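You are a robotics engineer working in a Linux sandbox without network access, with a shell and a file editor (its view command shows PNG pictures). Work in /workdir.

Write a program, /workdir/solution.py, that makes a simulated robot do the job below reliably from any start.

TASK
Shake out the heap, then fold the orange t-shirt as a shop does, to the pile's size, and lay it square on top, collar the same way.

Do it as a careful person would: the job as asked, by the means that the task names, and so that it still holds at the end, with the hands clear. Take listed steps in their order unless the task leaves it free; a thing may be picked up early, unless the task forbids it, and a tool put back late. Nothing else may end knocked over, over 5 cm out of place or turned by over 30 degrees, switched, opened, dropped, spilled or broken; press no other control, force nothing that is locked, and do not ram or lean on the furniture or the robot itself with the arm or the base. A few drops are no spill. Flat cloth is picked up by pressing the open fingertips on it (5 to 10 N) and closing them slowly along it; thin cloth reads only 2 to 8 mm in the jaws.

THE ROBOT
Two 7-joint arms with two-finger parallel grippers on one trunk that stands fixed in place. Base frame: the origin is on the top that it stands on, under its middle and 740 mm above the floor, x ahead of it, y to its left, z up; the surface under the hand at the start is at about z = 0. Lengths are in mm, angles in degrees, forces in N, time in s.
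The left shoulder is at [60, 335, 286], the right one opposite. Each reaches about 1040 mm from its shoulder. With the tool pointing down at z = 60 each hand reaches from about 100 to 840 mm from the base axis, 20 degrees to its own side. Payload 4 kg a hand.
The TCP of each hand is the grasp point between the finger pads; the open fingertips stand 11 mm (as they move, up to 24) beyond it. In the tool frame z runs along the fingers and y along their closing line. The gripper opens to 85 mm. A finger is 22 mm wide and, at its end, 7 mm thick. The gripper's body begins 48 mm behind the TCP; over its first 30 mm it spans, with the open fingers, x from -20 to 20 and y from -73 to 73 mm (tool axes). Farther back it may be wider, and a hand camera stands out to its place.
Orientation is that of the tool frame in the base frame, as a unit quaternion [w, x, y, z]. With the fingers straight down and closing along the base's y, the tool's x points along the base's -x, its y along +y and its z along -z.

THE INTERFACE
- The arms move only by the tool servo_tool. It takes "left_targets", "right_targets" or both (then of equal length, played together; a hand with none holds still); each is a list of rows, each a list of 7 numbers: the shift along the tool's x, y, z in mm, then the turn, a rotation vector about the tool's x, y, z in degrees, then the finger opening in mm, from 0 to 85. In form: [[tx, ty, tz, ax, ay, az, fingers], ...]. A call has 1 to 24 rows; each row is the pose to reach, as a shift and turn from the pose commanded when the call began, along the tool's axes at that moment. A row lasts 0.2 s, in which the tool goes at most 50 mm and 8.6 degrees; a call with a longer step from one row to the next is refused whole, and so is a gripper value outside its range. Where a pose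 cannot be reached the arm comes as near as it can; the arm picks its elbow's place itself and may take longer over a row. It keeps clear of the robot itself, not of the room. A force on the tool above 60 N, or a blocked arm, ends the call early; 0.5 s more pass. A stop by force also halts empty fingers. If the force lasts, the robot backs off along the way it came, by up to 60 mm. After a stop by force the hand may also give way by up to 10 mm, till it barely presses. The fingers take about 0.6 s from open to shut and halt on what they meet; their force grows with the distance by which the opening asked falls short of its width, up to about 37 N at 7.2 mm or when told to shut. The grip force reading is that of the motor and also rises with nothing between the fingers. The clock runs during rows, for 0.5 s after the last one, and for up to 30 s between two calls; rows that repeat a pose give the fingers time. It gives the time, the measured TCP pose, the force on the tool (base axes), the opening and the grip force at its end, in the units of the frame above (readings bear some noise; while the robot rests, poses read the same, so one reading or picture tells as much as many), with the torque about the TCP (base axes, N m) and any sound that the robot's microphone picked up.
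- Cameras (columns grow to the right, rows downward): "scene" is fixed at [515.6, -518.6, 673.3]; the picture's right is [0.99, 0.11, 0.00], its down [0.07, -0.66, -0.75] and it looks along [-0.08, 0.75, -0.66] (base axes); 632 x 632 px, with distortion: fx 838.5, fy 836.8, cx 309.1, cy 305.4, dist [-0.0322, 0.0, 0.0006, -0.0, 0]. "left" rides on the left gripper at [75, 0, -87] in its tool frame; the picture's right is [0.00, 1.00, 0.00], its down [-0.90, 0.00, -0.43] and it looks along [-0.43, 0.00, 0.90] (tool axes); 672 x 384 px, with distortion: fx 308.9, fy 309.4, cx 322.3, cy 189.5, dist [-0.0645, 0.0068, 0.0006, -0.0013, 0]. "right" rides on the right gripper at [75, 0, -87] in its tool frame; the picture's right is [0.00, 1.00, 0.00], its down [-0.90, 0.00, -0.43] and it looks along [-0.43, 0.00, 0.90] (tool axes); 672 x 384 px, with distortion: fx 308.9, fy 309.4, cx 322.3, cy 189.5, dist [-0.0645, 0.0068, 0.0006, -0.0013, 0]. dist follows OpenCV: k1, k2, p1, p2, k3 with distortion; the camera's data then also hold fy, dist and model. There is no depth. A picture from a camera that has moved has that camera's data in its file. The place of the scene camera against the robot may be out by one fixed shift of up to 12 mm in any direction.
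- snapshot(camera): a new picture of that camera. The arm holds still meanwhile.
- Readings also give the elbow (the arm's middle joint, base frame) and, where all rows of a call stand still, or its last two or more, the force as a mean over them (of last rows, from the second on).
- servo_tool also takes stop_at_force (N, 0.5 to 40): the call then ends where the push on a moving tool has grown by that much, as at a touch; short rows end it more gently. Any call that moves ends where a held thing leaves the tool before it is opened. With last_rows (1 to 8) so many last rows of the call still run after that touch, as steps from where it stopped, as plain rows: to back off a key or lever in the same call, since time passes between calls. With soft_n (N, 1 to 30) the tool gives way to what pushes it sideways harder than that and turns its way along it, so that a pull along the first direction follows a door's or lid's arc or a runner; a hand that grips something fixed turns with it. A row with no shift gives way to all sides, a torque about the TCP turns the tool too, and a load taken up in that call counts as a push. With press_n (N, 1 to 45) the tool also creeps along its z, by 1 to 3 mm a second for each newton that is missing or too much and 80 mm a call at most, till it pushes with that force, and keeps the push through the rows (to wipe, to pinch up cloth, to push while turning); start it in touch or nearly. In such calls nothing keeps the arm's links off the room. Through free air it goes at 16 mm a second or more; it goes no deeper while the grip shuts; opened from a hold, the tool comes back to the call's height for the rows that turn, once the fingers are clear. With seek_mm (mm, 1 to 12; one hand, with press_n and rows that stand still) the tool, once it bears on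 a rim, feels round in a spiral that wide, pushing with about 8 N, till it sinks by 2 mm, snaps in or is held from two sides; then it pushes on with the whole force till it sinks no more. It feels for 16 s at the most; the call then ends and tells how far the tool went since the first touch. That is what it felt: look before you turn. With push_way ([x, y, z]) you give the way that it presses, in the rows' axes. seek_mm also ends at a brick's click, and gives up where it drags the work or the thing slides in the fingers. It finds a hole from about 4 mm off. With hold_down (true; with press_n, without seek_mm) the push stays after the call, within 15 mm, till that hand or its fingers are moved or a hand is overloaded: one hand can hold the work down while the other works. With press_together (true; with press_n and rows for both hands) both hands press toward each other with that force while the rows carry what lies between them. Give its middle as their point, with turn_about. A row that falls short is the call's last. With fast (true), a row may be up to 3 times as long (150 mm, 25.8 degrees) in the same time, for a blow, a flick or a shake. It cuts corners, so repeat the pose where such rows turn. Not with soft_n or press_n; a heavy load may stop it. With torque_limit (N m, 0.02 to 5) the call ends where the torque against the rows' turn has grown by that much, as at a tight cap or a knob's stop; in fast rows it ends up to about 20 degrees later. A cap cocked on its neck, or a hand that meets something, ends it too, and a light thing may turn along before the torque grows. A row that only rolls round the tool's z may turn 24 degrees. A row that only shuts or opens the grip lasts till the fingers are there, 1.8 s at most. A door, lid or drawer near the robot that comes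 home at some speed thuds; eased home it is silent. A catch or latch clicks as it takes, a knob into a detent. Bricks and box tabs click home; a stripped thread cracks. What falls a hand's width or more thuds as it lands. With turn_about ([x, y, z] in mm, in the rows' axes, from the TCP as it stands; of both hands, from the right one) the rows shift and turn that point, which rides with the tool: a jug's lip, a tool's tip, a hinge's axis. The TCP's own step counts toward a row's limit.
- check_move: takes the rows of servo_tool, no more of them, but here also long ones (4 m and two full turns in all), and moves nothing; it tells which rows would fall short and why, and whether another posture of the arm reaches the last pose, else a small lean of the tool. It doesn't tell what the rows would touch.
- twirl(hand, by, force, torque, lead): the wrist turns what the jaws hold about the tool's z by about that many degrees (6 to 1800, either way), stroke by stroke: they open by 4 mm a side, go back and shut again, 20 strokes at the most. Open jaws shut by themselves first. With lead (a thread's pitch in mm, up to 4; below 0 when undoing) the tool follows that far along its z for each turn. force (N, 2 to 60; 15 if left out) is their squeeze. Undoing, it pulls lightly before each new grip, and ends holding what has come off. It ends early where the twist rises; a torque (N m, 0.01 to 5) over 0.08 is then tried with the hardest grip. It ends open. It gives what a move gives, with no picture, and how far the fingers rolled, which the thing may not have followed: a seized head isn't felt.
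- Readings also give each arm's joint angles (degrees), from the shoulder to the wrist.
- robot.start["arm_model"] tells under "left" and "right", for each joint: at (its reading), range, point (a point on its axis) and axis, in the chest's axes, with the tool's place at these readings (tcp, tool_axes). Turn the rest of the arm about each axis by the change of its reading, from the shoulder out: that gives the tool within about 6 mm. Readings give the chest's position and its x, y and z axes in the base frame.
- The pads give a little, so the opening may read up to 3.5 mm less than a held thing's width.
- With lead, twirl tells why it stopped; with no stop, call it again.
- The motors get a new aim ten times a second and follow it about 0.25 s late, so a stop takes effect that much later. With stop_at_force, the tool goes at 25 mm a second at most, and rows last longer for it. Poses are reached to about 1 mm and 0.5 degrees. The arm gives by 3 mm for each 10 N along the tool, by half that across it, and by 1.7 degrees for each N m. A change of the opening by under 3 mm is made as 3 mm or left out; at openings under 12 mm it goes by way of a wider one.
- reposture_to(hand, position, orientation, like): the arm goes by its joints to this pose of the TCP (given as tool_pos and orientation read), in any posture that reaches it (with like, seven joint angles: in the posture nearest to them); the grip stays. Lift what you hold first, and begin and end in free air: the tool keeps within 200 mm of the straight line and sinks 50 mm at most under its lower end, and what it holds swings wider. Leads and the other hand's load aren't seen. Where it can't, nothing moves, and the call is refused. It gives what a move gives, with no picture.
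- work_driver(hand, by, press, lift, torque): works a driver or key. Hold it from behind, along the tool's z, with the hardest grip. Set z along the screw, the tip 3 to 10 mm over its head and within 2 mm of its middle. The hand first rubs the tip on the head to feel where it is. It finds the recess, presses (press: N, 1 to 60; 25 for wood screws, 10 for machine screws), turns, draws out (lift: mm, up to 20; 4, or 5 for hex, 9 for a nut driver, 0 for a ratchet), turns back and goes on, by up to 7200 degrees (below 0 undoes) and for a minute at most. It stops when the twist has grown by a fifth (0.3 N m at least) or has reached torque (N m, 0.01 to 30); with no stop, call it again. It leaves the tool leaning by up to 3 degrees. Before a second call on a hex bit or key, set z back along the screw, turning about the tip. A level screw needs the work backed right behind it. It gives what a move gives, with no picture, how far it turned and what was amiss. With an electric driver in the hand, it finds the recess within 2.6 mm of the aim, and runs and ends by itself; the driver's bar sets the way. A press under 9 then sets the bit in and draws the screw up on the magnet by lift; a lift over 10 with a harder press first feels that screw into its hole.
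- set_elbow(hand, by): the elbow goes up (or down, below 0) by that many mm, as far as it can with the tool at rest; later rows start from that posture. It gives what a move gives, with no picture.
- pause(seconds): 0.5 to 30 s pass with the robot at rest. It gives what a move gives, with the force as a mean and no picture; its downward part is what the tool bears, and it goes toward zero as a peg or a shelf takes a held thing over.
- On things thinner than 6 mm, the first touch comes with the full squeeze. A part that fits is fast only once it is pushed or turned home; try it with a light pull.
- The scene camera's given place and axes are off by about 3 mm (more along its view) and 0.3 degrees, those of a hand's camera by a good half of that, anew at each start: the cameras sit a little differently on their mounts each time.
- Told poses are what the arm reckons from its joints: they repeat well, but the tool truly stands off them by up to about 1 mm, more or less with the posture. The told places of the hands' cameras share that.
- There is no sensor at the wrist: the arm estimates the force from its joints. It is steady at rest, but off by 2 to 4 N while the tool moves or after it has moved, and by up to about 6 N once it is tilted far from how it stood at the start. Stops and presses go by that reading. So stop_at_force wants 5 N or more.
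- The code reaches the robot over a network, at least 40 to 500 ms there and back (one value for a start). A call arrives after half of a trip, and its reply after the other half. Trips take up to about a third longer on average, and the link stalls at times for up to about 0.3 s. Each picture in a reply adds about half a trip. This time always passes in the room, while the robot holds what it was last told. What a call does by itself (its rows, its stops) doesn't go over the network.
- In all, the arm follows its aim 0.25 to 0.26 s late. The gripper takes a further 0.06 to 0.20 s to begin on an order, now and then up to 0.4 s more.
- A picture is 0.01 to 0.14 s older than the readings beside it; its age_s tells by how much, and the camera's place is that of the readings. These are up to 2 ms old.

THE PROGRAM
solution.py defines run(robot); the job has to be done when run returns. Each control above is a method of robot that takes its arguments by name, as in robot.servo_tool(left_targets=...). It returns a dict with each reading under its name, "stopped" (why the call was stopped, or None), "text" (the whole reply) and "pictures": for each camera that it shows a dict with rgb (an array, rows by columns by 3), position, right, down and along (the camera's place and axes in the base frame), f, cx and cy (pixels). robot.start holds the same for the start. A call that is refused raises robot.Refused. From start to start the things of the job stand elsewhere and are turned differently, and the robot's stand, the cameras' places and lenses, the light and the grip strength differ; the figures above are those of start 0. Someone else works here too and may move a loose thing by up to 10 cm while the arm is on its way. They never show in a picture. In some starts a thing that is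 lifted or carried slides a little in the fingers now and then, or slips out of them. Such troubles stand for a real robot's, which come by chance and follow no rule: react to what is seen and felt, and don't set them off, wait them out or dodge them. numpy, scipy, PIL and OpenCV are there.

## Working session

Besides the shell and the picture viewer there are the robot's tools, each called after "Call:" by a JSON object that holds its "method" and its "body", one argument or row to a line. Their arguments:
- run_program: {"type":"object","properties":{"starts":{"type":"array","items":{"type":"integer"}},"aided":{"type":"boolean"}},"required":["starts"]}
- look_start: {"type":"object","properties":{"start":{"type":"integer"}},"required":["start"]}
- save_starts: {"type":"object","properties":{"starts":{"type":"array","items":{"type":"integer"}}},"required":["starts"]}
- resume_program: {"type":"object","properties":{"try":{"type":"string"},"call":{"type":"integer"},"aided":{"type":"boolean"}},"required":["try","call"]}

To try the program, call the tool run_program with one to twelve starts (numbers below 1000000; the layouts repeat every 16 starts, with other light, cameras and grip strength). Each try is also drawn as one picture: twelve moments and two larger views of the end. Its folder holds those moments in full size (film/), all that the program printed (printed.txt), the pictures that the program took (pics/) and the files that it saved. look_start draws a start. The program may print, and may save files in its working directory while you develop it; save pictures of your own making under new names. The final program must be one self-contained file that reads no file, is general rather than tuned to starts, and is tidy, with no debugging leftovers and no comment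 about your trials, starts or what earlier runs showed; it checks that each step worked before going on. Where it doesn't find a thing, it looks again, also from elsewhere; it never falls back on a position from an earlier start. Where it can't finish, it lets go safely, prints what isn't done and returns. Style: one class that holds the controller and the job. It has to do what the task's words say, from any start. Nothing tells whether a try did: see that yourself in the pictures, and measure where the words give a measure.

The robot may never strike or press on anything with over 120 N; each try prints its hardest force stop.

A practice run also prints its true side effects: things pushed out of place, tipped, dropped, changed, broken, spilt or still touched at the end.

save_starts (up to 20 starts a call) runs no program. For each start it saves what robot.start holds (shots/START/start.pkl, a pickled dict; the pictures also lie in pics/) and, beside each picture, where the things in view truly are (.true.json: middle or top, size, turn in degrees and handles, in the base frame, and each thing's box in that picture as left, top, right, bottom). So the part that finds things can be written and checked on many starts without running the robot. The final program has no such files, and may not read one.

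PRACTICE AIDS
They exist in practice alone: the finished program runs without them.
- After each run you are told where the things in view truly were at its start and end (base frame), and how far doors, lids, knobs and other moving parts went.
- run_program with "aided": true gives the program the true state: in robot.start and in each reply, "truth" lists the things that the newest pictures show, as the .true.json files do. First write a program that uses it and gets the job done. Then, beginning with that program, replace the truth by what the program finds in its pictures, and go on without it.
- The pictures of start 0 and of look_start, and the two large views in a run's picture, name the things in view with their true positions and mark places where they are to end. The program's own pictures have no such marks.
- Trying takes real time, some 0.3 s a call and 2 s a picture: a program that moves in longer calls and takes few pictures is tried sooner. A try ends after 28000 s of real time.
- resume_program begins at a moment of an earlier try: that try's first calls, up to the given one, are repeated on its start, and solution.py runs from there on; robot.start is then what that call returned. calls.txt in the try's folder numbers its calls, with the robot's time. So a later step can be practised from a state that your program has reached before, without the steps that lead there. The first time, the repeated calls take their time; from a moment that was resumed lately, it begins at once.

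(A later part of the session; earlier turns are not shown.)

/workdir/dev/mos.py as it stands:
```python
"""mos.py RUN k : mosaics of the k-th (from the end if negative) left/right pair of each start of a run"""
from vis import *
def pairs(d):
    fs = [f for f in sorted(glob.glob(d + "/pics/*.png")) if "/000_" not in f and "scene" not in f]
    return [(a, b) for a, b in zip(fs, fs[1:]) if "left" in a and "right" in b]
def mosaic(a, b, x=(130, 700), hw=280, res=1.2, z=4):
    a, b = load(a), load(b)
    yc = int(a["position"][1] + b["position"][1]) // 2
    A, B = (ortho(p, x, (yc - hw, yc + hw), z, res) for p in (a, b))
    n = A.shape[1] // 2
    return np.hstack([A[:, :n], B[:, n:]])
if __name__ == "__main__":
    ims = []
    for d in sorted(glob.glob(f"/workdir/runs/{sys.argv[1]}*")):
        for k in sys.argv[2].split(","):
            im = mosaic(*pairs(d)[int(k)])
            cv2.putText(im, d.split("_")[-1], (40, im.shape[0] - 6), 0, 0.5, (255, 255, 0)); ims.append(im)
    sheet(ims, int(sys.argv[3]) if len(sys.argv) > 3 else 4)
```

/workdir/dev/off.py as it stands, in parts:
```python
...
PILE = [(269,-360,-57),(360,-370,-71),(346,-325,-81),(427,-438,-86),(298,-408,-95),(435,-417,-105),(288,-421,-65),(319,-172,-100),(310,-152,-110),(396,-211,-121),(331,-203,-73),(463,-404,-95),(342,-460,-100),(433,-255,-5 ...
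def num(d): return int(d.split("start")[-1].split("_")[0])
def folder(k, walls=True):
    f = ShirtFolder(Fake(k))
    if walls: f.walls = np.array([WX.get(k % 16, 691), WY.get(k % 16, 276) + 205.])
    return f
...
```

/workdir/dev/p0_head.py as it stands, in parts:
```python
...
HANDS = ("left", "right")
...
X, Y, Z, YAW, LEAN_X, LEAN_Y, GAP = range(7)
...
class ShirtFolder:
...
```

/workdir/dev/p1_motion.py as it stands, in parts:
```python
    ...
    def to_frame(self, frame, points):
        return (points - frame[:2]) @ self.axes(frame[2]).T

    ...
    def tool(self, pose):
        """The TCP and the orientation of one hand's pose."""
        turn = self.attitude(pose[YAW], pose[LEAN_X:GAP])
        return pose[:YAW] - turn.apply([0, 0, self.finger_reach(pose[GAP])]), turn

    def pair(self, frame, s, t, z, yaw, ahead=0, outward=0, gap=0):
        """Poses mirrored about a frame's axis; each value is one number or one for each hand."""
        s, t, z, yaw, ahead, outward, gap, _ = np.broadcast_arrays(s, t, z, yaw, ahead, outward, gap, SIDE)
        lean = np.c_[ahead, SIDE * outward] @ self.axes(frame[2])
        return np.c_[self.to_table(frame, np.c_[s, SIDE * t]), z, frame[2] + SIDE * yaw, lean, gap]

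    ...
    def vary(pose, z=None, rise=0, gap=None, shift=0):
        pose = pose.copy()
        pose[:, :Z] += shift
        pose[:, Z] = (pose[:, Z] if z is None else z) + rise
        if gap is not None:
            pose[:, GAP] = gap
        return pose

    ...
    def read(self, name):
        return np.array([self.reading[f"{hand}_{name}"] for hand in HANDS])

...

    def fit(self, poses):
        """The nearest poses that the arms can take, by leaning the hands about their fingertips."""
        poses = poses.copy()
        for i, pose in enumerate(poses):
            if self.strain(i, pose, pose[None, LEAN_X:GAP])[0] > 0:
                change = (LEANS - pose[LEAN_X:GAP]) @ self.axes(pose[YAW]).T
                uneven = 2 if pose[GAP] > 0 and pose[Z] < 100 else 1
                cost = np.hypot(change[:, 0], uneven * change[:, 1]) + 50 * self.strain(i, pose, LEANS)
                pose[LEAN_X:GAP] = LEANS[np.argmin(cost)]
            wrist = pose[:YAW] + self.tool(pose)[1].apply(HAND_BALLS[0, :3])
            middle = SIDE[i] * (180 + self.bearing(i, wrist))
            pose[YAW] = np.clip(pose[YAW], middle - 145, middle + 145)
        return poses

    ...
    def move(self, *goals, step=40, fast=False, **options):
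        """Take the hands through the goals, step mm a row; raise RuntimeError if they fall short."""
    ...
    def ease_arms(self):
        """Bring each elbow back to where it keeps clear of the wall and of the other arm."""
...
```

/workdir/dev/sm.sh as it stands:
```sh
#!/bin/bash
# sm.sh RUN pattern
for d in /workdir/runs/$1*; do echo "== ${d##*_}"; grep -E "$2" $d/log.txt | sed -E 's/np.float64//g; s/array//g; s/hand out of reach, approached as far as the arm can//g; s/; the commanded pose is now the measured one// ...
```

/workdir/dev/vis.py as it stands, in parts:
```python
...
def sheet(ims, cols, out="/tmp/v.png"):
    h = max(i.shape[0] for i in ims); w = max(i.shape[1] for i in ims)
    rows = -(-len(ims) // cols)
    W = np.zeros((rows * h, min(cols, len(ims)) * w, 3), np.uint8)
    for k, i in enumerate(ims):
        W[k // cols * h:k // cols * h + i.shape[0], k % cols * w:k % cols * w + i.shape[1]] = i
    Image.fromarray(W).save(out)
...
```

Call:
{"method": "run_program", "body": {
  "starts": [64,65,66,67,68,71,72,73,74,75,76,77],
  "aided": true
}}

```text
start 64: the program ran to its end; ended at 204 s after 84 calls; force stops 0; side effects: none; picture: runs/013_start64/film.png
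truly, at the start (base frame, mm): orange t-shirt middle [576.0, -36.0, 32.0], its own corners (two of the hem, then the upper outer ends) [[497.0, -29.0, 1.0], [570.0, -32.0, 1.0], [611.0, -141.0, 1.0], [532.0, 48.0, 1.0]], the middle of its top edge [656.0, -70.0, 5.0], 21% lying open; yellow plug middle [394.0, 276.0, 6.0], turned -1.0 degrees; yellow plug middle [436.0, 276.0, 6.0], turned -179.0 degrees; blue plug middle [361.0, 276.0, 6.0], turned -179.0 degrees; blue plug middle [319.0, 276.0, 6.0], turned -1.0 degrees; black plug middle [286.0, 276.0, 6.0], turned -179.0 degrees; yellow lead middle [415.0, 358.0, 3.0]; blue lead middle [340.0, 358.0, 3.0]; black plug middle [244.0, 276.0, 6.0], turned -1.0 degrees; black lead middle [265.0, 358.0, 3.0]; red plug middle [211.0, 276.0, 6.0], turned -179.0 degrees; folded orange t-shirt middle [269.0, -360.0, 31.0], turned -57.0 degrees; folded orange t-shirt middle [274.0, -355.0, 10.0], turned -60.0 degrees; red plug middle [169.0, 276.0, 6.0], turned -1.0 degrees; red lead middle [190.0, 358.0, 3.0]
truly, at the end (base frame, mm): orange t-shirt middle [261.0, -394.0, 63.0], its own corners (two of the hem, then the upper outer ends) [[321.0, -313.0, 55.0], [358.0, -354.0, 51.0], [213.0, -374.0, 58.0], [257.0, -421.0, 71.0]], the middle of its top edge [323.0, -416.0, 87.0], 27% lying open; folded orange t-shirt middle [269.0, -360.0, 31.0], turned -57.0 degrees; folded orange t-shirt middle [274.0, -355.0, 10.0], turned -60.0 degrees

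start 65: the program ran to its end; ended at 187 s after 85 calls; force stops 0; side effects: none; picture: runs/013_start65/film.png
truly, at the start (base frame, mm): orange t-shirt middle [531.0, -15.0, 32.0], its own corners (two of the hem, then the upper outer ends) [[452.0, -10.0, 1.0], [525.0, -11.0, 1.0], [568.0, -119.0, 1.0], [486.0, 68.0, 1.0]], the middle of its top edge [612.0, -47.0, 5.0], 21% lying open; yellow plug middle [436.0, 276.0, 6.0], turned -179.0 degrees; yellow plug middle [394.0, 276.0, 6.0], turned -1.0 degrees; blue plug middle [361.0, 276.0, 6.0], turned -179.0 degrees; blue plug middle [319.0, 276.0, 6.0], turned -1.0 degrees; folded orange t-shirt middle [360.0, -370.0, 31.0], turned -71.0 degrees; black plug middle [286.0, 276.0, 6.0], turned -179.0 degrees; folded orange t-shirt middle [369.0, -360.0, 10.0], turned -73.0 degrees; yellow lead middle [415.0, 358.0, 3.0]; black plug middle [244.0, 276.0, 6.0], turned -1.0 degrees; blue lead middle [340.0, 358.0, 3.0]; red plug middle [211.0, 276.0, 6.0], turned -179.0 degrees; black lead middle [265.0, 358.0, 3.0]; red plug middle [169.0, 276.0, 6.0], turned -1.0 degrees
truly, at the end (base frame, mm): orange t-shirt middle [354.0, -376.0, 59.0], its own corners (two of the hem, then the upper outer ends) [[445.0, -324.0, 45.0], [459.0, -363.0, 58.0], [323.0, -383.0, 46.0], [311.0, -389.0, 64.0]], the middle of its top edge [450.0, -342.0, 58.0], 27% lying open; folded orange t-shirt middle [360.0, -370.0, 31.0], turned -71.0 degrees

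start 66: the program ran to its end; ended at 169 s after 83 calls; force stops 0; side effects: none; picture: runs/013_start66/film.png
truly, at the start (base frame, mm): orange t-shirt middle [597.0, 95.0, 32.0], its own corners (two of the hem, then the upper outer ends) [[520.0, 117.0, 1.0], [592.0, 100.0, 1.0], [611.0, -15.0, 1.0], [570.0, 186.0, 1.0]], the middle of its top edge [669.0, 46.0, 5.0], 21% lying open; yellow plug middle [486.0, 326.0, 6.0], turned -179.0 degrees; yellow plug middle [444.0, 326.0, 6.0], turned -1.0 degrees; blue plug middle [411.0, 326.0, 6.0], turned -179.0 degrees; blue plug middle [369.0, 326.0, 6.0], turned -1.0 degrees; black plug middle [336.0, 326.0, 6.0], turned -179.0 degrees; yellow lead middle [465.0, 408.0, 3.0]; blue lead middle [390.0, 408.0, 3.0]; black plug middle [294.0, 326.0, 6.0], turned -1.0 degrees; folded orange t-shirt middle [346.0, -325.0, 31.0], turned -81.0 degrees; black lead middle [315.0, 408.0, 3.0]; red plug middle [261.0, 326.0, 6.0], turned -179.0 degrees; folded orange t-shirt middle [357.0, -314.0, 10.0], turned -84.0 degrees
truly, at the end (base frame, mm): orange t-shirt middle [314.0, -307.0, 58.0], its own corners (two of the hem, then the upper outer ends) [[383.0, -237.0, 43.0], [341.0, -218.0, 15.0], [316.0, -405.0, 47.0], [312.0, -324.0, 52.0]], the middle of its top edge [429.0, -293.0, 49.0], 28% lying open; folded orange t-shirt middle [346.0, -325.0, 31.0], turned -81.0 degrees; folded orange t-shirt middle [357.0, -314.0, 10.0], turned -84.0 degrees

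start 67: the program ran to its end; ended at 179 s after 84 calls; force stops 0; side effects: none; picture: runs/013_start67/film.png
truly, at the start (base frame, mm): orange t-shirt middle [562.0, -40.0, 32.0], its own corners (two of the hem, then the upper outer ends) [[483.0, -28.0, 1.0], [556.0, -35.0, 1.0], [590.0, -147.0, 1.0], [523.0, 47.0, 1.0]], the middle of its top edge [639.0, -78.0, 5.0], 21% lying open; folded orange t-shirt middle [427.0, -438.0, 31.0], turned -86.0 degrees; folded orange t-shirt middle [439.0, -431.0, 10.0], turned -88.0 degrees; blue plug middle [319.0, 276.0, 6.0], turned -1.0 degrees; blue plug middle [361.0, 276.0, 6.0], turned -179.0 degrees; black plug middle [286.0, 276.0, 6.0], turned -179.0 degrees; yellow plug middle [394.0, 276.0, 6.0], turned -1.0 degrees; black plug middle [244.0, 276.0, 6.0], turned -1.0 degrees; yellow plug middle [436.0, 276.0, 6.0], turned -179.0 degrees; red plug middle [211.0, 276.0, 6.0], turned -179.0 degrees; blue lead middle [340.0, 358.0, 3.0]; red plug middle [169.0, 276.0, 6.0], turned -1.0 degrees; black lead middle [265.0, 358.0, 3.0]; yellow lead middle [415.0, 358.0, 3.0]; red lead middle [190.0, 358.0, 3.0]
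truly, at the end (base frame, mm): orange t-shirt middle [405.0, -461.0, 64.0], its own corners (two of the hem, then the upper outer ends) [[505.0, -401.0, 50.0], [517.0, -460.0, 55.0], [384.0, -424.0, 72.0], [396.0, -489.0, 78.0]], the middle of its top edge [451.0, -504.0, 94.0], 28% lying open; folded orange t-shirt middle [427.0, -438.0, 31.0], turned -86.0 degrees; folded orange t-shirt middle [439.0, -431.0, 10.0], turned -88.0 degrees

start 68: the program ran to its end; ended at 160 s after 84 calls; force stops 0; side effects: none; picture: runs/013_start68/film.png
truly, at the start (base frame, mm): orange t-shirt middle [557.0, -21.0, 32.0], its own corners (two of the hem, then the upper outer ends) [[478.0, -21.0, 1.0], [551.0, -17.0, 1.0], [602.0, -122.0, 1.0], [506.0, 59.0, 1.0]], the middle of its top edge [640.0, -48.0, 5.0], 21% lying open; yellow plug middle [436.0, 276.0, 6.0], turned -179.0 degrees; yellow plug middle [394.0, 276.0, 6.0], turned -1.0 degrees; blue plug middle [361.0, 276.0, 6.0], turned -179.0 degrees; blue plug middle [319.0, 276.0, 6.0], turned -1.0 degrees; black plug middle [286.0, 276.0, 6.0], turned -179.0 degrees; yellow lead middle [415.0, 358.0, 3.0]; blue lead middle [340.0, 358.0, 3.0]; black plug middle [244.0, 276.0, 6.0], turned -1.0 degrees; red plug middle [211.0, 276.0, 6.0], turned -179.0 degrees; black lead middle [265.0, 358.0, 3.0]; red plug middle [169.0, 276.0, 6.0], turned -1.0 degrees; folded orange t-shirt middle [298.0, -408.0, 31.0], turned -95.0 degrees; folded orange t-shirt middle [308.0, -409.0, 10.0], turned -97.0 degrees
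truly, at the end (base frame, mm): orange t-shirt middle [275.0, -431.0, 62.0], its own corners (two of the hem, then the upper outer ends) [[391.0, -383.0, 63.0], [366.0, -453.0, 50.0], [251.0, -385.0, 73.0], [281.0, -446.0, 70.0]], the middle of its top edge [300.0, -470.0, 78.0], 25% lying open; folded orange t-shirt middle [298.0, -408.0, 31.0], turned -95.0 degrees; folded orange t-shirt middle [308.0, -409.0, 10.0], turned -97.0 degrees

start 71: the program ran to its end; ended at 202 s after 99 calls; force stops 0; side effects: none; picture: runs/013_start71/film.png
truly, at the start (base frame, mm): orange t-shirt middle [602.0, 296.0, 32.0], its own corners (two of the hem, then the upper outer ends) [[526.0, 273.0, 1.0], [594.0, 297.0, 1.0], [673.0, 211.0, 1.0], [530.0, 358.0, 1.0]], the middle of its top edge [689.0, 293.0, 5.0], 21% lying open; yellow plug middle [444.0, 526.0, 6.0], turned -1.0 degrees; blue plug middle [411.0, 526.0, 6.0], turned -179.0 degrees; yellow plug middle [486.0, 526.0, 6.0], turned -179.0 degrees; blue plug middle [369.0, 526.0, 6.0], turned -1.0 degrees; black plug middle [336.0, 526.0, 6.0], turned -179.0 degrees; black plug middle [294.0, 526.0, 6.0], turned -1.0 degrees; folded orange t-shirt middle [319.0, -172.0, 31.0], turned -100.0 degrees; folded orange t-shirt middle [329.0, -175.0, 10.0], turned -102.0 degrees; yellow lead middle [465.0, 608.0, 3.0]; blue lead middle [390.0, 608.0, 3.0]; black lead middle [315.0, 608.0, 3.0]
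truly, at the end (base frame, mm): orange t-shirt middle [307.0, -160.0, 58.0], its own corners (two of the hem, then the upper outer ends) [[401.0, -174.0, 58.0], [404.0, -226.0, 69.0], [275.0, -115.0, 47.0], [254.0, -179.0, 72.0]], the middle of its top edge [390.0, -186.0, 71.0], 25% lying open; folded orange t-shirt middle [319.0, -172.0, 31.0], turned -100.0 degrees

start 72: the program ran to its end; ended at 146 s after 67 calls; force stops 0; side effects: none; picture: runs/013_start72/film.png
truly, at the start (base frame, mm): orange t-shirt middle [470.0, 251.0, 32.0], its own corners (two of the hem, then the upper outer ends) [[393.0, 229.0, 1.0], [463.0, 253.0, 1.0], [540.0, 165.0, 1.0], [399.0, 314.0, 1.0]], the middle of its top edge [557.0, 247.0, 5.0], 20% lying open; folded orange t-shirt middle [310.0, -152.0, 31.0], turned -110.0 degrees; folded orange t-shirt middle [319.0, -149.0, 10.0], turned -113.0 degrees; yellow plug middle [336.0, 476.0, 6.0], turned -179.0 degrees; yellow plug middle [294.0, 476.0, 6.0], turned -1.0 degrees; blue plug middle [261.0, 476.0, 6.0], turned -179.0 degrees; yellow lead middle [315.0, 558.0, 3.0]; blue plug middle [219.0, 476.0, 6.0], turned -1.0 degrees; blue lead middle [240.0, 558.0, 3.0]; black plug middle [186.0, 476.0, 6.0], turned -179.0 degrees; black plug middle [144.0, 476.0, 6.0], turned -1.0 degrees; black lead middle [165.0, 558.0, 3.0]; red plug middle [111.0, 476.0, 6.0], turned -179.0 degrees
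truly, at the end (base frame, mm): orange t-shirt middle [317.0, 207.0, 9.0], its own corners (two of the hem, then the upper outer ends) [[531.0, 233.0, 4.0], [527.0, 191.0, 17.0], [212.0, 239.0, 30.0], [205.0, 170.0, 6.0]], the middle of its top edge [117.0, 208.0, 3.0], 53% lying open; yellow plug middle [336.0, 476.0, 6.0], turned -179.0 degrees; yellow plug middle [294.0, 476.0, 6.0], turned -1.0 degrees; blue plug middle [261.0, 476.0, 6.0], turned -179.0 degrees; yellow lead middle [315.0, 558.0, 3.0]; blue plug middle [219.0, 476.0, 6.0], turned -1.0 degrees; black plug middle [186.0, 476.0, 6.0], turned -179.0 degrees; blue lead middle [240.0, 558.0, 3.0]; black plug middle [144.0, 476.0, 6.0], turned -1.0 degrees

start 73: the program ran to its end; ended at 185 s after 89 calls; force stops 0; side effects: none; picture: runs/013_start73/film.png
truly, at the start (base frame, mm): orange t-shirt middle [544.0, 249.0, 32.0], its own corners (two of the hem, then the upper outer ends) [[465.0, 254.0, 1.0], [538.0, 253.0, 1.0], [581.0, 144.0, 1.0], [499.0, 332.0, 1.0]], the middle of its top edge [625.0, 216.0, 5.0], 21% lying open; yellow plug middle [436.0, 476.0, 6.0], turned -179.0 degrees; yellow plug middle [394.0, 476.0, 6.0], turned -1.0 degrees; blue plug middle [361.0, 476.0, 6.0], turned -179.0 degrees; blue plug middle [319.0, 476.0, 6.0], turned -1.0 degrees; yellow lead middle [415.0, 558.0, 3.0]; folded orange t-shirt middle [396.0, -211.0, 31.0], turned -121.0 degrees; blue lead middle [340.0, 558.0, 3.0]; black plug middle [286.0, 476.0, 6.0], turned -179.0 degrees; folded orange t-shirt middle [404.0, -208.0, 10.0], turned -123.0 degrees; black plug middle [244.0, 476.0, 6.0], turned -1.0 degrees; black lead middle [265.0, 558.0, 3.0]
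truly, at the end (base frame, mm): orange t-shirt middle [390.0, -135.0, 41.0], its own corners (two of the hem, then the upper outer ends) [[442.0, -191.0, 58.0], [441.0, -292.0, 46.0], [414.0, -70.0, 21.0], [353.0, -58.0, 21.0]], the middle of its top edge [375.0, 25.0, 2.0], 41% lying open; folded orange t-shirt middle [396.0, -211.0, 31.0], turned -121.0 degrees; folded orange t-shirt middle [404.0, -208.0, 10.0], turned -123.0 degrees

start 74: the program ran to its end; ended at 200 s after 98 calls; force stops 0; side effects: none; picture: runs/013_start74/film.png
truly, at the start (base frame, mm): orange t-shirt middle [466.0, 149.0, 32.0], its own corners (two of the hem, then the upper outer ends) [[389.0, 168.0, 1.0], [461.0, 154.0, 1.0], [485.0, 40.0, 1.0], [436.0, 239.0, 1.0]], the middle of its top edge [540.0, 103.0, 5.0], 21% lying open; yellow plug middle [386.0, 426.0, 6.0], turned -179.0 degrees; yellow lead middle [365.0, 508.0, 3.0]; yellow plug middle [344.0, 426.0, 6.0], turned -1.0 degrees; folded orange t-shirt middle [331.0, -203.0, 31.0], turned -73.0 degrees; folded orange t-shirt middle [341.0, -192.0, 10.0], turned -76.0 degrees
truly, at the end (base frame, mm): orange t-shirt middle [320.0, -204.0, 63.0], its own corners (two of the hem, then the upper outer ends) [[402.0, -145.0, 66.0], [414.0, -210.0, 52.0], [291.0, -183.0, 60.0], [316.0, -250.0, 85.0]], the middle of its top edge [408.0, -178.0, 71.0], 24% lying open; folded orange t-shirt middle [331.0, -203.0, 31.0], turned -73.0 degrees; folded orange t-shirt middle [341.0, -192.0, 10.0], turned -76.0 degrees

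start 75: the program ran to its end; ended at 168 s after 88 calls; force stops 0; side effects: none; picture: runs/013_start75/film.png
truly, at the start (base frame, mm): orange t-shirt middle [603.0, -19.0, 32.0], its own corners (two of the hem, then the upper outer ends) [[531.0, -52.0, 1.0], [596.0, -18.0, 1.0], [686.0, -93.0, 1.0], [524.0, 33.0, 1.0]], the middle of its top edge [690.0, -10.0, 5.0], 20% lying open; yellow plug middle [444.0, 226.0, 6.0], turned -1.0 degrees; blue plug middle [411.0, 226.0, 6.0], turned -179.0 degrees; yellow plug middle [486.0, 226.0, 6.0], turned -179.0 degrees; blue plug middle [369.0, 226.0, 6.0], turned -1.0 degrees; folded orange t-shirt middle [463.0, -404.0, 31.0], turned -95.0 degrees; black plug middle [336.0, 226.0, 6.0], turned -179.0 degrees; folded orange t-shirt middle [473.0, -406.0, 10.0], turned -98.0 degrees; black plug middle [294.0, 226.0, 6.0], turned -1.0 degrees; yellow lead middle [465.0, 308.0, 3.0]; blue lead middle [390.0, 308.0, 3.0]; red plug middle [261.0, 226.0, 6.0], turned -179.0 degrees; black lead middle [315.0, 308.0, 3.0]; red plug middle [219.0, 226.0, 6.0], turned -1.0 degrees; red lead middle [240.0, 308.0, 3.0]
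truly, at the end (base frame, mm): orange t-shirt middle [436.0, -413.0, 63.0], its own corners (two of the hem, then the upper outer ends) [[549.0, -382.0, 59.0], [553.0, -439.0, 59.0], [398.0, -369.0, 52.0], [430.0, -421.0, 75.0]], the middle of its top edge [493.0, -464.0, 81.0], 27% lying open; folded orange t-shirt middle [463.0, -404.0, 31.0], turned -95.0 degrees

start 76: the program ran to its end; ended at 206 s after 105 calls; force stops 0; side effects: none; picture: runs/013_start76/film.png
truly, at the start (base frame, mm): orange t-shirt middle [536.0, -18.0, 32.0], its own corners (two of the hem, then the upper outer ends) [[458.0, -32.0, 1.0], [529.0, -16.0, 1.0], [597.0, -111.0, 1.0], [472.0, 52.0, 1.0]], the middle of its top edge [622.0, -31.0, 5.0], 21% lying open; yellow plug middle [436.0, 226.0, 6.0], turned -179.0 degrees; yellow plug middle [394.0, 226.0, 6.0], turned -1.0 degrees; blue plug middle [361.0, 226.0, 6.0], turned -179.0 degrees; blue plug middle [319.0, 226.0, 6.0], turned -1.0 degrees; yellow lead middle [415.0, 308.0, 3.0]; black plug middle [286.0, 226.0, 6.0], turned -179.0 degrees; blue lead middle [340.0, 308.0, 3.0]; black lead middle [265.0, 308.0, 3.0]; folded orange t-shirt middle [342.0, -460.0, 31.0], turned -100.0 degrees; folded orange t-shirt middle [352.0, -463.0, 10.0], turned -103.0 degrees
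truly, at the end (base frame, mm): orange t-shirt middle [321.0, -461.0, 59.0], its own corners (two of the hem, then the upper outer ends) [[421.0, -465.0, 55.0], [412.0, -506.0, 51.0], [321.0, -437.0, 46.0], [288.0, -456.0, 58.0]], the middle of its top edge [412.0, -457.0, 61.0], 26% lying open; folded orange t-shirt middle [342.0, -460.0, 31.0], turned -100.0 degrees; folded orange t-shirt middle [352.0, -463.0, 10.0], turned -103.0 degrees

start 77: the program ran to its end; ended at 196 s after 85 calls; force stops 0; side effects: none; picture: runs/013_start77/film.png
truly, at the start (base frame, mm): orange t-shirt middle [574.0, 130.0, 32.0], its own corners (two of the hem, then the upper outer ends) [[494.0, 134.0, 1.0], [568.0, 134.0, 1.0], [613.0, 26.0, 1.0], [527.0, 212.0, 1.0]], the middle of its top edge [655.0, 99.0, 5.0], 21% lying open; folded orange t-shirt middle [433.0, -255.0, 31.0], turned -55.0 degrees; folded orange t-shirt middle [438.0, -250.0, 10.0], turned -57.0 degrees; blue plug middle [369.0, 426.0, 6.0], turned -1.0 degrees; black plug middle [336.0, 426.0, 6.0], turned -179.0 degrees; blue plug middle [411.0, 426.0, 6.0], turned -179.0 degrees; black plug middle [294.0, 426.0, 6.0], turned -1.0 degrees; yellow plug middle [444.0, 426.0, 6.0], turned -1.0 degrees; red plug middle [261.0, 426.0, 6.0], turned -179.0 degrees; yellow plug middle [486.0, 426.0, 6.0], turned -179.0 degrees; red plug middle [219.0, 426.0, 6.0], turned -1.0 degrees; blue lead middle [390.0, 508.0, 3.0]; black lead middle [315.0, 508.0, 3.0]; yellow lead middle [465.0, 508.0, 3.0]; red lead middle [240.0, 508.0, 3.0]
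truly, at the end (base frame, mm): orange t-shirt middle [415.0, -257.0, 57.0], its own corners (two of the hem, then the upper outer ends) [[496.0, -192.0, 47.0], [522.0, -225.0, 45.0], [365.0, -266.0, 46.0], [401.0, -269.0, 59.0]], the middle of its top edge [499.0, -200.0, 64.0], 26% lying open; folded orange t-shirt middle [433.0, -255.0, 31.0], turned -55.0 degrees
```

```bash
cd /workdir/dev && bash sm.sh 013 "STOP|Error|^strip|^packet" 330 | sed -E 's/([0-9]\.[0-9])[0-9]+/\1/g' | grep -v "raise "; python stage.py 013 strip,packet,final 9
```

```text
== start64
strip [607.2 16.9 1.7] 436.7 185.2 [[86.0, 88.0], [94.0, 92.0], [99.0, 97.0], [86.0, 90.0], [84.0, 78.0]]
packet [459.1 22.9 2.2] 217.8 177.3 (([462.3, 25.4, 1.1]), ([224.5, 200.5]))
== start65
strip [601.9 -6.2 3.9] 440.0 178.8 [[86.0, 87.0], [89.0, 87.0], [88.0, 93.0], [89.0, 88.0], [91.0, 84.0]]
packet [490. -11.1 1.3] 224.3 188.1 (([490.6, -9.4, 4.2]), ([228.2, 200.7]))
== start66
strip [607.7 31.9 -0.5] 433.3 185.0 [[88.0, 82.0], [91.0, 93.0], [93.0, 98.0], [90.0, 84.0], [97.0, 89.0]]
packet [499.8 29.3 -1. ] 215.5 195.1 (([500., 28., 0.]), ([218., 206.]))
== start67
strip [601.7 -2. 1.5] 438.9 188.1 [[87.0, 90.0], [93.0, 94.0], [99.0, 97.0], [92.0, 94.0], [89.0, 87.0]]
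packet [456.5 -6. 0.4] 213.6 195.0 (([457., -5., 0.]), ([216., 200.]))
== start68
#18 [36.4] servo shake_out/spread_by_ends n=15 | 300,215,464 F0,0,0 w1.7 E20,343,705 J10,-6,-12,83,-2,103,147 | 301,-230,464 F-1,0,0 w3.1 E0,-288,700 J-41,-9,-49,82,-8,104,158 STOP stopped in row 14 (left hand): the force on the tool changed by as much as was asked; the commanded pose now lies on the row's line, as far along as 
strip [602.2 -3.8 0.3] 432.0 188.0 [[92.0, 88.0], [94.0, 94.0], [95.0, 99.0], [93.0, 93.0], [89.0, 83.0]]
packet [454.1 2.5 0.1] 219.9 196.0 (([456.7, 0.4, 3.5]), ([221.2, 203.7]))
== start71
strip [603.4 187.2 -0.4] 429.0 192.0 [[87.0, 85.0], [94.0, 96.0], [101.0, 103.0], [93.0, 93.0], [84.0, 78.0]]
packet [466.6 194.3 -2. ] 216.5 183.2 (([467., 191., 0.]), ([220., 204.]))
== start72
#19 [41.8] servo shake_out/spread_by_ends n=15 | 300,440,464 F0,-4,-2 w2.4 E21,318,705 J-24,-6,1,83,0,103,145 | 299,-11,466 F-2,5,-2 w2.7 E212,-300,677 J14,22,-66,62,21,107,108 STOP stopped in row 15 (left hand): the force on the tool changed by as much as was asked; the commanded pose now lies on the row's line, as far along as
strip [547.3 207.3 0.6] 439.7 178.0 [[85.0, 79.0], [86.0, 88.0], [95.0, 93.0], [86.0, 88.0], [87.0, 85.0]]
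RuntimeError: the hem was missed
== start73
strip [601.4 192. 1.2] 438.4 186.1 [[86.0, 86.0], [92.0, 92.0], [96.0, 96.0], [88.0, 94.0], [93.0, 89.0]]
packet [449.8 188.5 -2.1] 215.7 188.2 (([451.6, 188.9, -0.9]), ([219.1, 194.9]))
== start74
strip [573.1 142. -1.9] 433.6 196.1 [[96.0, 87.0], [99.0, 97.0], [100.0, 105.0], [96.0, 96.0], [89.0, 86.0]]
packet [427.6 156.5 -2.9] 226.0 191.4 (([429.6, 157.2, -3.4]), ([230.8, 207. ]))
== start75
#18 [35.1] servo shake_out/spread_by_ends n=15 | 301,176,466 F-2,-5,1 w1.9 E42,344,706 J24,-3,-7,80,-1,102,145 | 299,-270,465 F-1,5,1 w4.8 E-6,-289,699 J-37,-10,-38,84,-7,104,156 STOP stopped in row 15 (left hand): the force on the tool changed by as much as was asked; the commanded pose now lies on the row's line, as far along 
strip [605.1 -41.5 1.6] 434.8 183.0 [[84.0, 82.0], [90.0, 90.0], [99.0, 99.0], [88.0, 90.0], [88.0, 75.0]]
packet [457.3 -45. -1.6] 212.7 185.1 (([458.6, -44.2, -1.2]), ([216.7, 206. ]))
== start76
#26 [46.4] servo shake_out/spread_by_ends n=15 | 300,144,465 F0,-5,-1 w6.4 E59,337,707 J27,0,-10,78,0,102,142 | 300,-261,464 F-1,4,0 w4.0 E-6,-280,698 J-42,-11,-43,84,-8,104,158 STOP stopped in row 9 (left hand): the force on the tool changed by as much as was asked; the commanded pose now lies on the row's line, as far along as
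strip [595.2 -66.3 -1. ] 424.6 187.1 [[92.0, 92.0], [101.0, 95.0], [91.0, 97.0], [87.0, 87.0], [80.0, 72.0]]
packet [492.4 -64. -2.4] 207.9 200.2 (([493.5, -68.1, -3.8]), ([212.1, 217.8]))
== start77
strip [602.5 86.9 1.8] 434.0 181.2 [[82.0, 80.0], [90.0, 90.0], [92.0, 95.0], [91.0, 90.0], [87.0, 79.0]]
packet [492.4 85.2 2.7] 222.0 181.4 (([495., 82., 0.]), ([224., 194.]))
```

View /tmp/v.png

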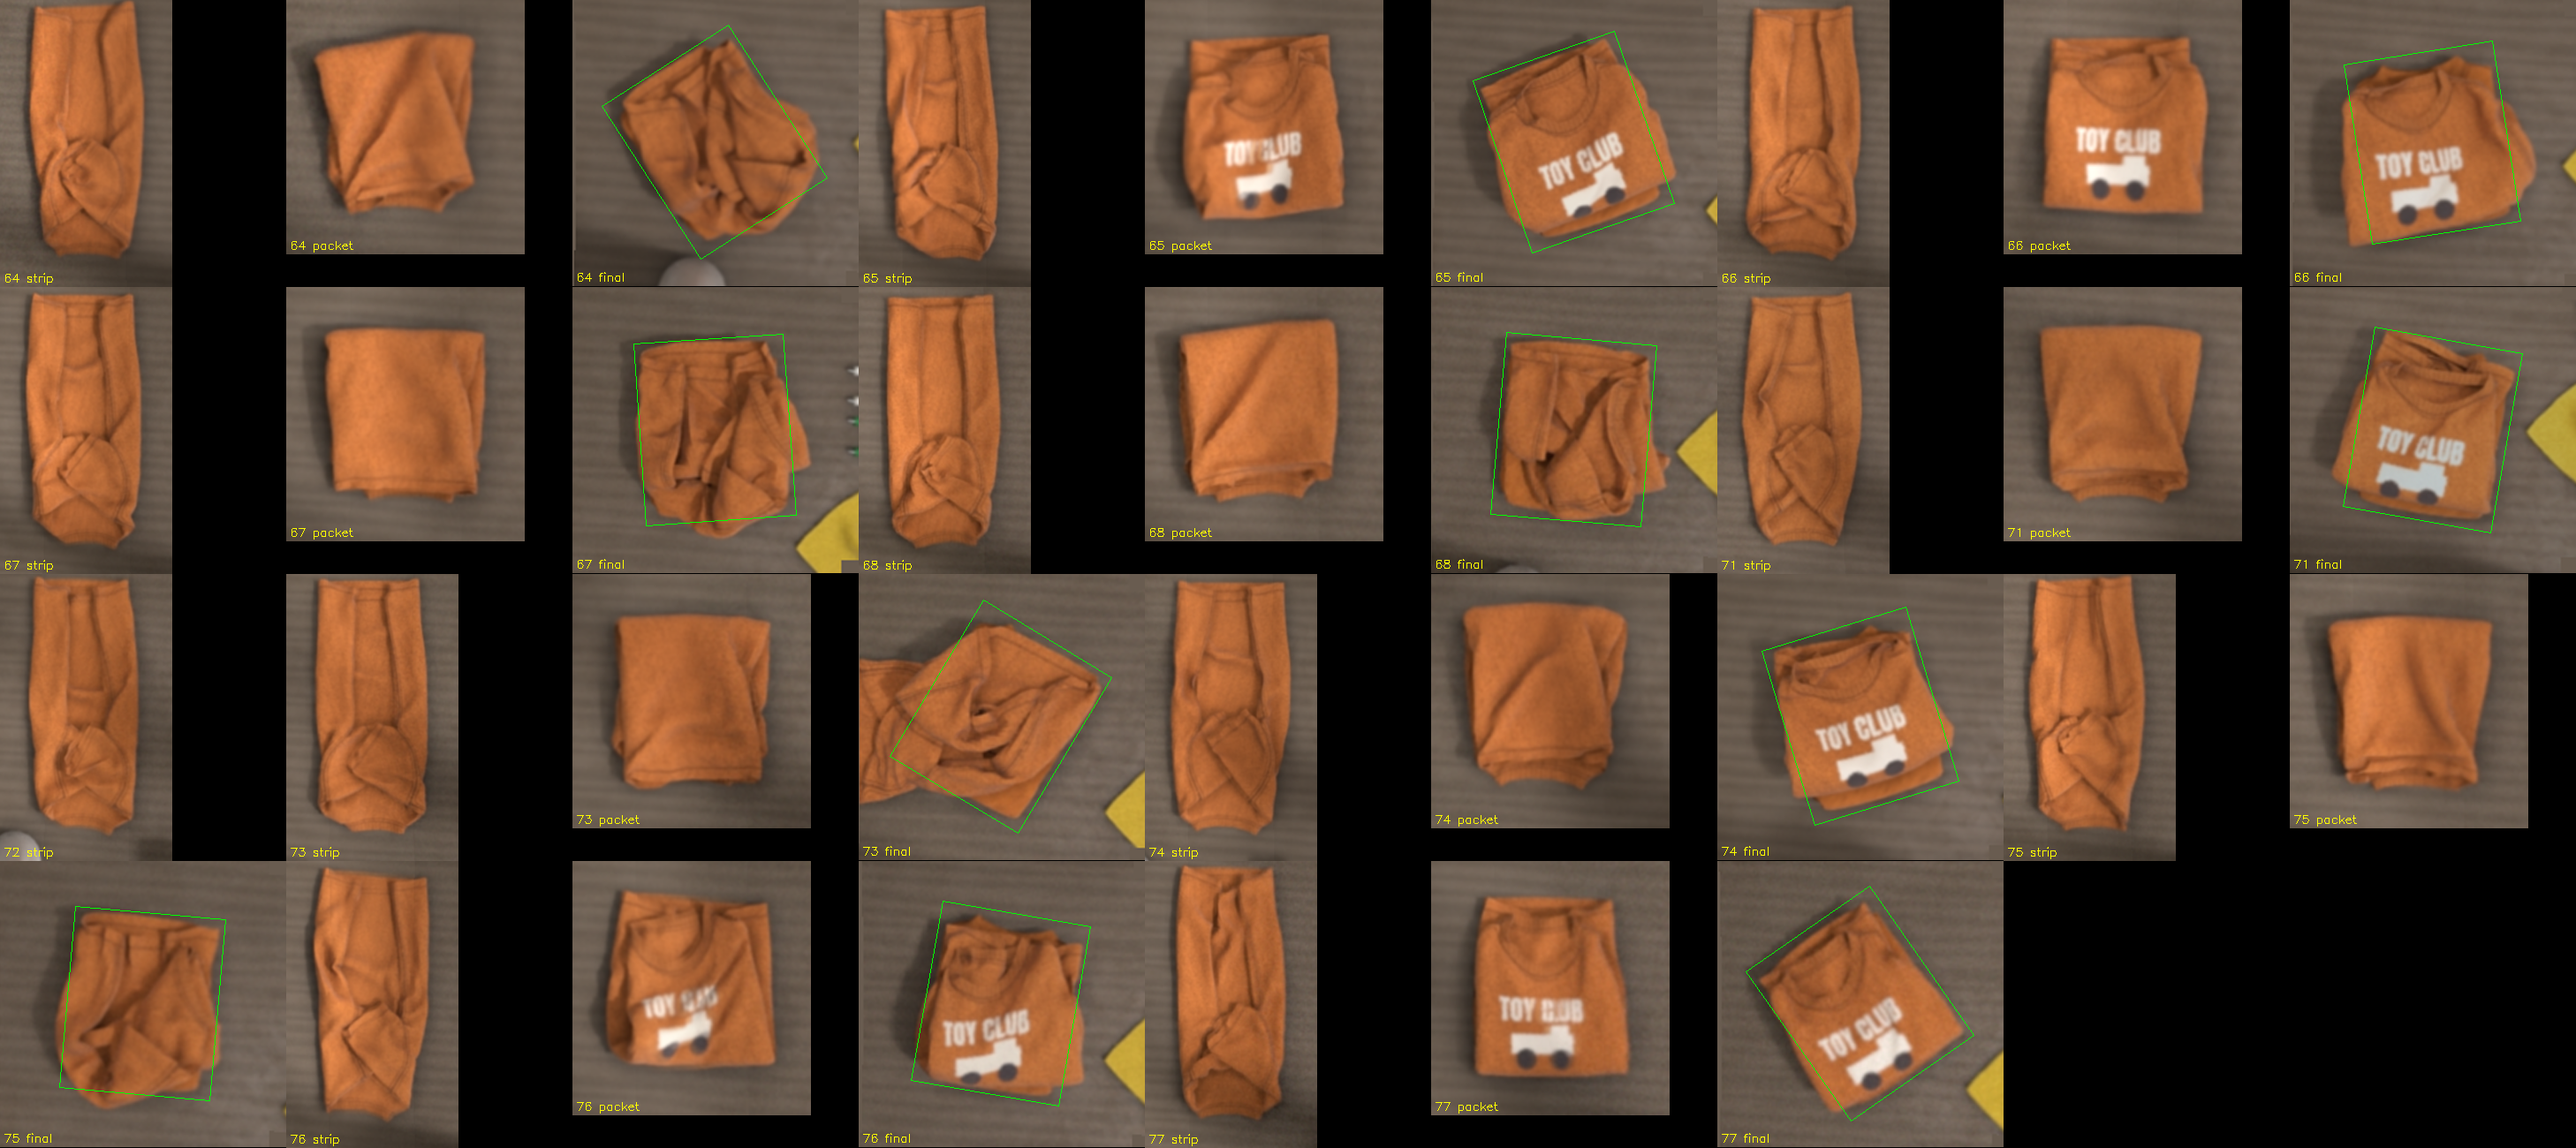

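```bash
cd /workdir/dev && cat > judge.py <<'E'
"""judge.py RUN: truth of packet and final in own frames + pinch widths"""
from off import *
import re,ast
for d in sorted(glob.glob(f"/workdir/runs/{sys.argv[1]}*"),key=lambda d:(d.split("/")[-1][:3],num(d))):
    f=folder(num(d)); T=None; out=""; w=[]
    p=PILE[num(d)%16]; P=np.array([p[0],p[1],p[2]+90.])
    for l in open(d+"/log.txt"):
        if l.startswith("   truth"): T=ast.literal_eval(l[9:])
        if "pinch n=1 " in l: w.append("/".join(re.findall(r" w([0-9.]+)",l)))
        if T and (l.startswith("packet") or l.startswith("final")):
            F=P if l[0]=="f" else np.array([float(x) for x in l.split("[")[1].split("]")[0].split()])
            c=f.to_frame(F,np.array(T['corners'])[:,:2]); n=f.to_frame(F,np.array(T['neck'][:2])); m=f.to_frame(F,np.array(T['centre'][:2])); z=42*(l[0]=="f")
            out+=f" | {l[0]} s{c[:,0].min():.0f}..{c[:,0].max():.0f} t{c[:,1].min():.0f}..{c[:,1].max():.0f} neck {n[0]:.0f},{n[1]:.0f} mid {m[0]:.0f},{m[1]:.0f},{T['centre'][2]-z} top {T['top_z']-z}"
    print(num(d),out,"|",*w[-2:])
E
python judge.py 013; python - <<'E'
from off import *
ims=[]
for r,k in (("011",48),("013",65),("013",76),("013",77)):
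    fn=sorted(glob.glob(f'/workdir/runs/{r}_start{k}/pics/*.png'))[-1]
    im=cv2.imread(fn)[...,::-1][20:240,210:440]; ims.append(np.ascontiguousarray(cv2.resize(im,None,fx=2,fy=2,interpolation=cv2.INTER_CUBIC)))
sheet(ims,4)
E
```

```text
64  | p s-107..99 t-100..94 neck -104,-1 mid 17,-1,15 top 54 | f s-112..102 t-109..69 neck 15,-76 mid -25,-24,21 top 69 | 3.1/1.7 3.6/6.7
65  | p s-107..117 t-100..87 neck 95,-1 mid -16,-2,16 top 56 | f s-88..111 t-106..90 neck 94,-3 mid -8,-4,17 top 48 | 2.5/2.5 4.8/6.0
66  | p s-104..112 t-97..102 neck 86,4 mid -14,1,14 top 41 | f s-103..82 t-121..119 neck 87,19 mid -29,23,16 top 58 | 2.3/2.0 4.3/3.2
67  | p s-98..103 t-101..94 neck -103,-10 mid 14,-1,14 top 48 | f s-121..107 t-118..87 neck 19,-68 mid -24,-21,22 top 66 | 2.7/3.5 4.7/4.7
68  | p s-103..108 t-97..97 neck -104,-2 mid 13,0,13 top 41 | f s-109..101 t-124..88 neck 7,-62 mid -21,-25,20 top 66 | 3.6/1.7 4.4/4.8
71  | p s-89..104 t-104..95 neck -103,-9 mid 20,-3,15 top 45 | f s-91..108 t-90..114 neck 72,-1 mid -14,10,16 top 53 | 2.3/2.0 4.0/2.3
72  | 4.4/4.1 0.3/2.4
73  | p s-98..105 t-92..96 neck -96,-1 mid 17,3,14 top 47 | f s-202..108 t-88..215 neck -140,191 mid -44,62,-1 top 54 | 3.6/2.1 2.5/2.9
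74  | p s-96..98 t-103..98 neck -106,-7 mid 20,-2,15 top 52 | f s-72..104 t-101..104 neck 81,1 mid -11,2,21 top 52 | 2.7/1.6 5.1/4.7
75  | p s-98..101 t-104..103 neck -103,-15 mid 18,0,14 top 48 | f s-112..103 t-101..77 neck 35,-57 mid -26,-11,21 top 71 | 3.2/2.9 4.5/6.4
76  | p s-96..107 t-107..95 neck 79,25 mid -19,-1,15 top 60 | f s-94..93 t-116..88 neck 68,15 mid -21,-5,17 top 61 | 1.5/2.0 4.0/3.3
77  | p s-108..119 t-91..96 neck 89,6 mid -18,1,15 top 46 | f s-101..106 t-85..102 neck 86,7 mid -16,9,15 top 45 | 2.4/1.6 5.2/4.3
```

View /tmp/v.png

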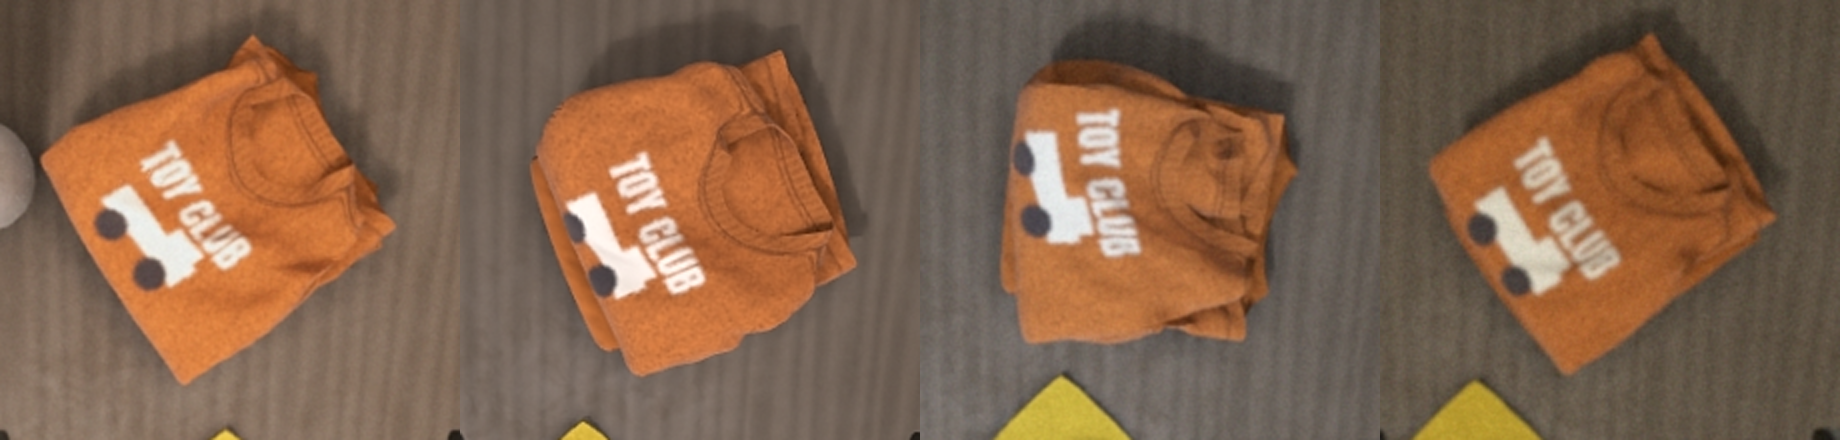

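```bash
cd /workdir/dev && cp p4_job.py old/p4_013.py && python - <<'E'
s=open('p1_motion.py').read()
s=s.replace('''    def fit(self, poses):
        """The nearest poses that the arms can take, by leaning the hands about their fingertips."""''','''    def fit(self, poses, uneven=1):
        """The nearest poses that the arms can take, by leaning the hands about their fingertips.

        A lean that lifts one finger above the other counts uneven times as much.
        """''')
s=s.replace("                uneven = 2 if pose[GAP] > 0 and pose[Z] < 100 else 1\n","")
s=s.replace('''        poses = poses.copy()
        for i, pose in enumerate(poses):
            if self.strain''','''        poses = poses.copy()
        poses[:, :Z] = np.minimum(poses[:, :Z], self.walls - 36)
        for i, pose in enumerate(poses):
            if self.strain''')
open('p1_motion.py','w').write(s)
E
cat > x_check.py <<'E'

def run(robot):
    log=open("log.txt","w")
    f=ShirtFolder(robot); f.ease_arms(); f.walls=np.array([746,736.])
    for y,cx,wall in ((-60,170,696),(20,170,696),(145,140,646),(195,185,696),(200,107,596)):
        f.walls=np.array([746,736.]); above=f.pair(np.array([cx+210,y,0.]),0,150,450,90,outward=-10,gap=85); f.move(above,step=100,fast=True); f.ease_arms()
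        f.walls[0]=wall
        frame=np.array([cx+435,y,0.])
        for name,y0,y1,out in (("in/in",[45,45],[135,135],22),("in/out",[45,225],[135,315],13),("out/out",[225,225],[315,315],13),("out/in",[225,45],[315,135],13),("in/out18",[45,225],[120,300],18)):
            p0=f.fit(f.pair(frame,-400,60,3,y0,-11,-11,gap=0),4)
            path=[f.fit(f.vary(p0,z=190)),f.fit(f.vary(p0,z=70)),p0]
            for sh in np.linspace(0,1,13)[1:]:
                k=min(1,3*sh)
                path.append(f.fit(f.pair(frame,-200-200*np.cos(np.pi*sh),60,3+28*sh+140*np.sin(np.pi*sh),np.array(y0)+(np.array(y1)-y0)*sh,-11-5*k,-11-(out-11)*k)))
            o={}
            for i,hand in enumerate(HANDS):
                origin,start=f.tool(f.pose[i]); rows=[]
                for p in path:
                    tcp,turn=f.tool(p[i]); rows.append([*start.inv().apply(tcp-origin),*(start.inv()*turn).as_rotvec(degrees=True),0])
                o[hand+"_targets"]=np.array(rows).tolist()
            try: t=robot.check_move(**o)["text"]
            except Exception as e: t=str(e)
            print(y,cx,name,p0[:,3:6].round().tolist(),path[-1][:,3:6].round().tolist(),t.replace("\n"," ").replace("hand would fall short","").replace("(1 is at the shoulder)","")[:230],file=log,flush=True)
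E
cat p0_head.py p1_motion.py x_check.py > ../solution.py
```

```text
(no output)
```

Call:
{"method": "run_program", "body": {
  "starts": [7],
  "aided": true
}}

```text
start 7: the program ran to its end; ended at 30 s after 34 calls; force stops 0; side effects: none; picture: runs/014_start7/film.png
truly, at the start (base frame, mm): orange t-shirt middle [602.0, 296.0, 32.0], its own corners (two of the hem, then the upper outer ends) [[526.0, 273.0, 1.0], [594.0, 297.0, 1.0], [673.0, 211.0, 1.0], [530.0, 358.0, 1.0]], the middle of its top edge [689.0, 293.0, 5.0], 21% lying open; blue plug middle [411.0, 526.0, 6.0], turned -179.0 degrees; yellow plug middle [444.0, 526.0, 6.0], turned -1.0 degrees; blue plug middle [369.0, 526.0, 6.0], turned -1.0 degrees; yellow plug middle [486.0, 526.0, 6.0], turned -179.0 degrees; black plug middle [336.0, 526.0, 6.0], turned -179.0 degrees; black plug middle [294.0, 526.0, 6.0], turned -1.0 degrees; blue lead middle [390.0, 608.0, 3.0]; yellow lead middle [465.0, 608.0, 3.0]; folded orange t-shirt middle [319.0, -172.0, 31.0], turned -100.0 degrees; black lead middle [315.0, 608.0, 3.0]; folded orange t-shirt middle [329.0, -175.0, 10.0], turned -102.0 degrees
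truly, at the end (base frame, mm): orange t-shirt middle [602.0, 296.0, 32.0], its own corners (two of the hem, then the upper outer ends) [[526.0, 273.0, 1.0], [594.0, 297.0, 1.0], [673.0, 211.0, 1.0], [530.0, 358.0, 1.0]], the middle of its top edge [689.0, 293.0, 5.0], 21% lying open
```

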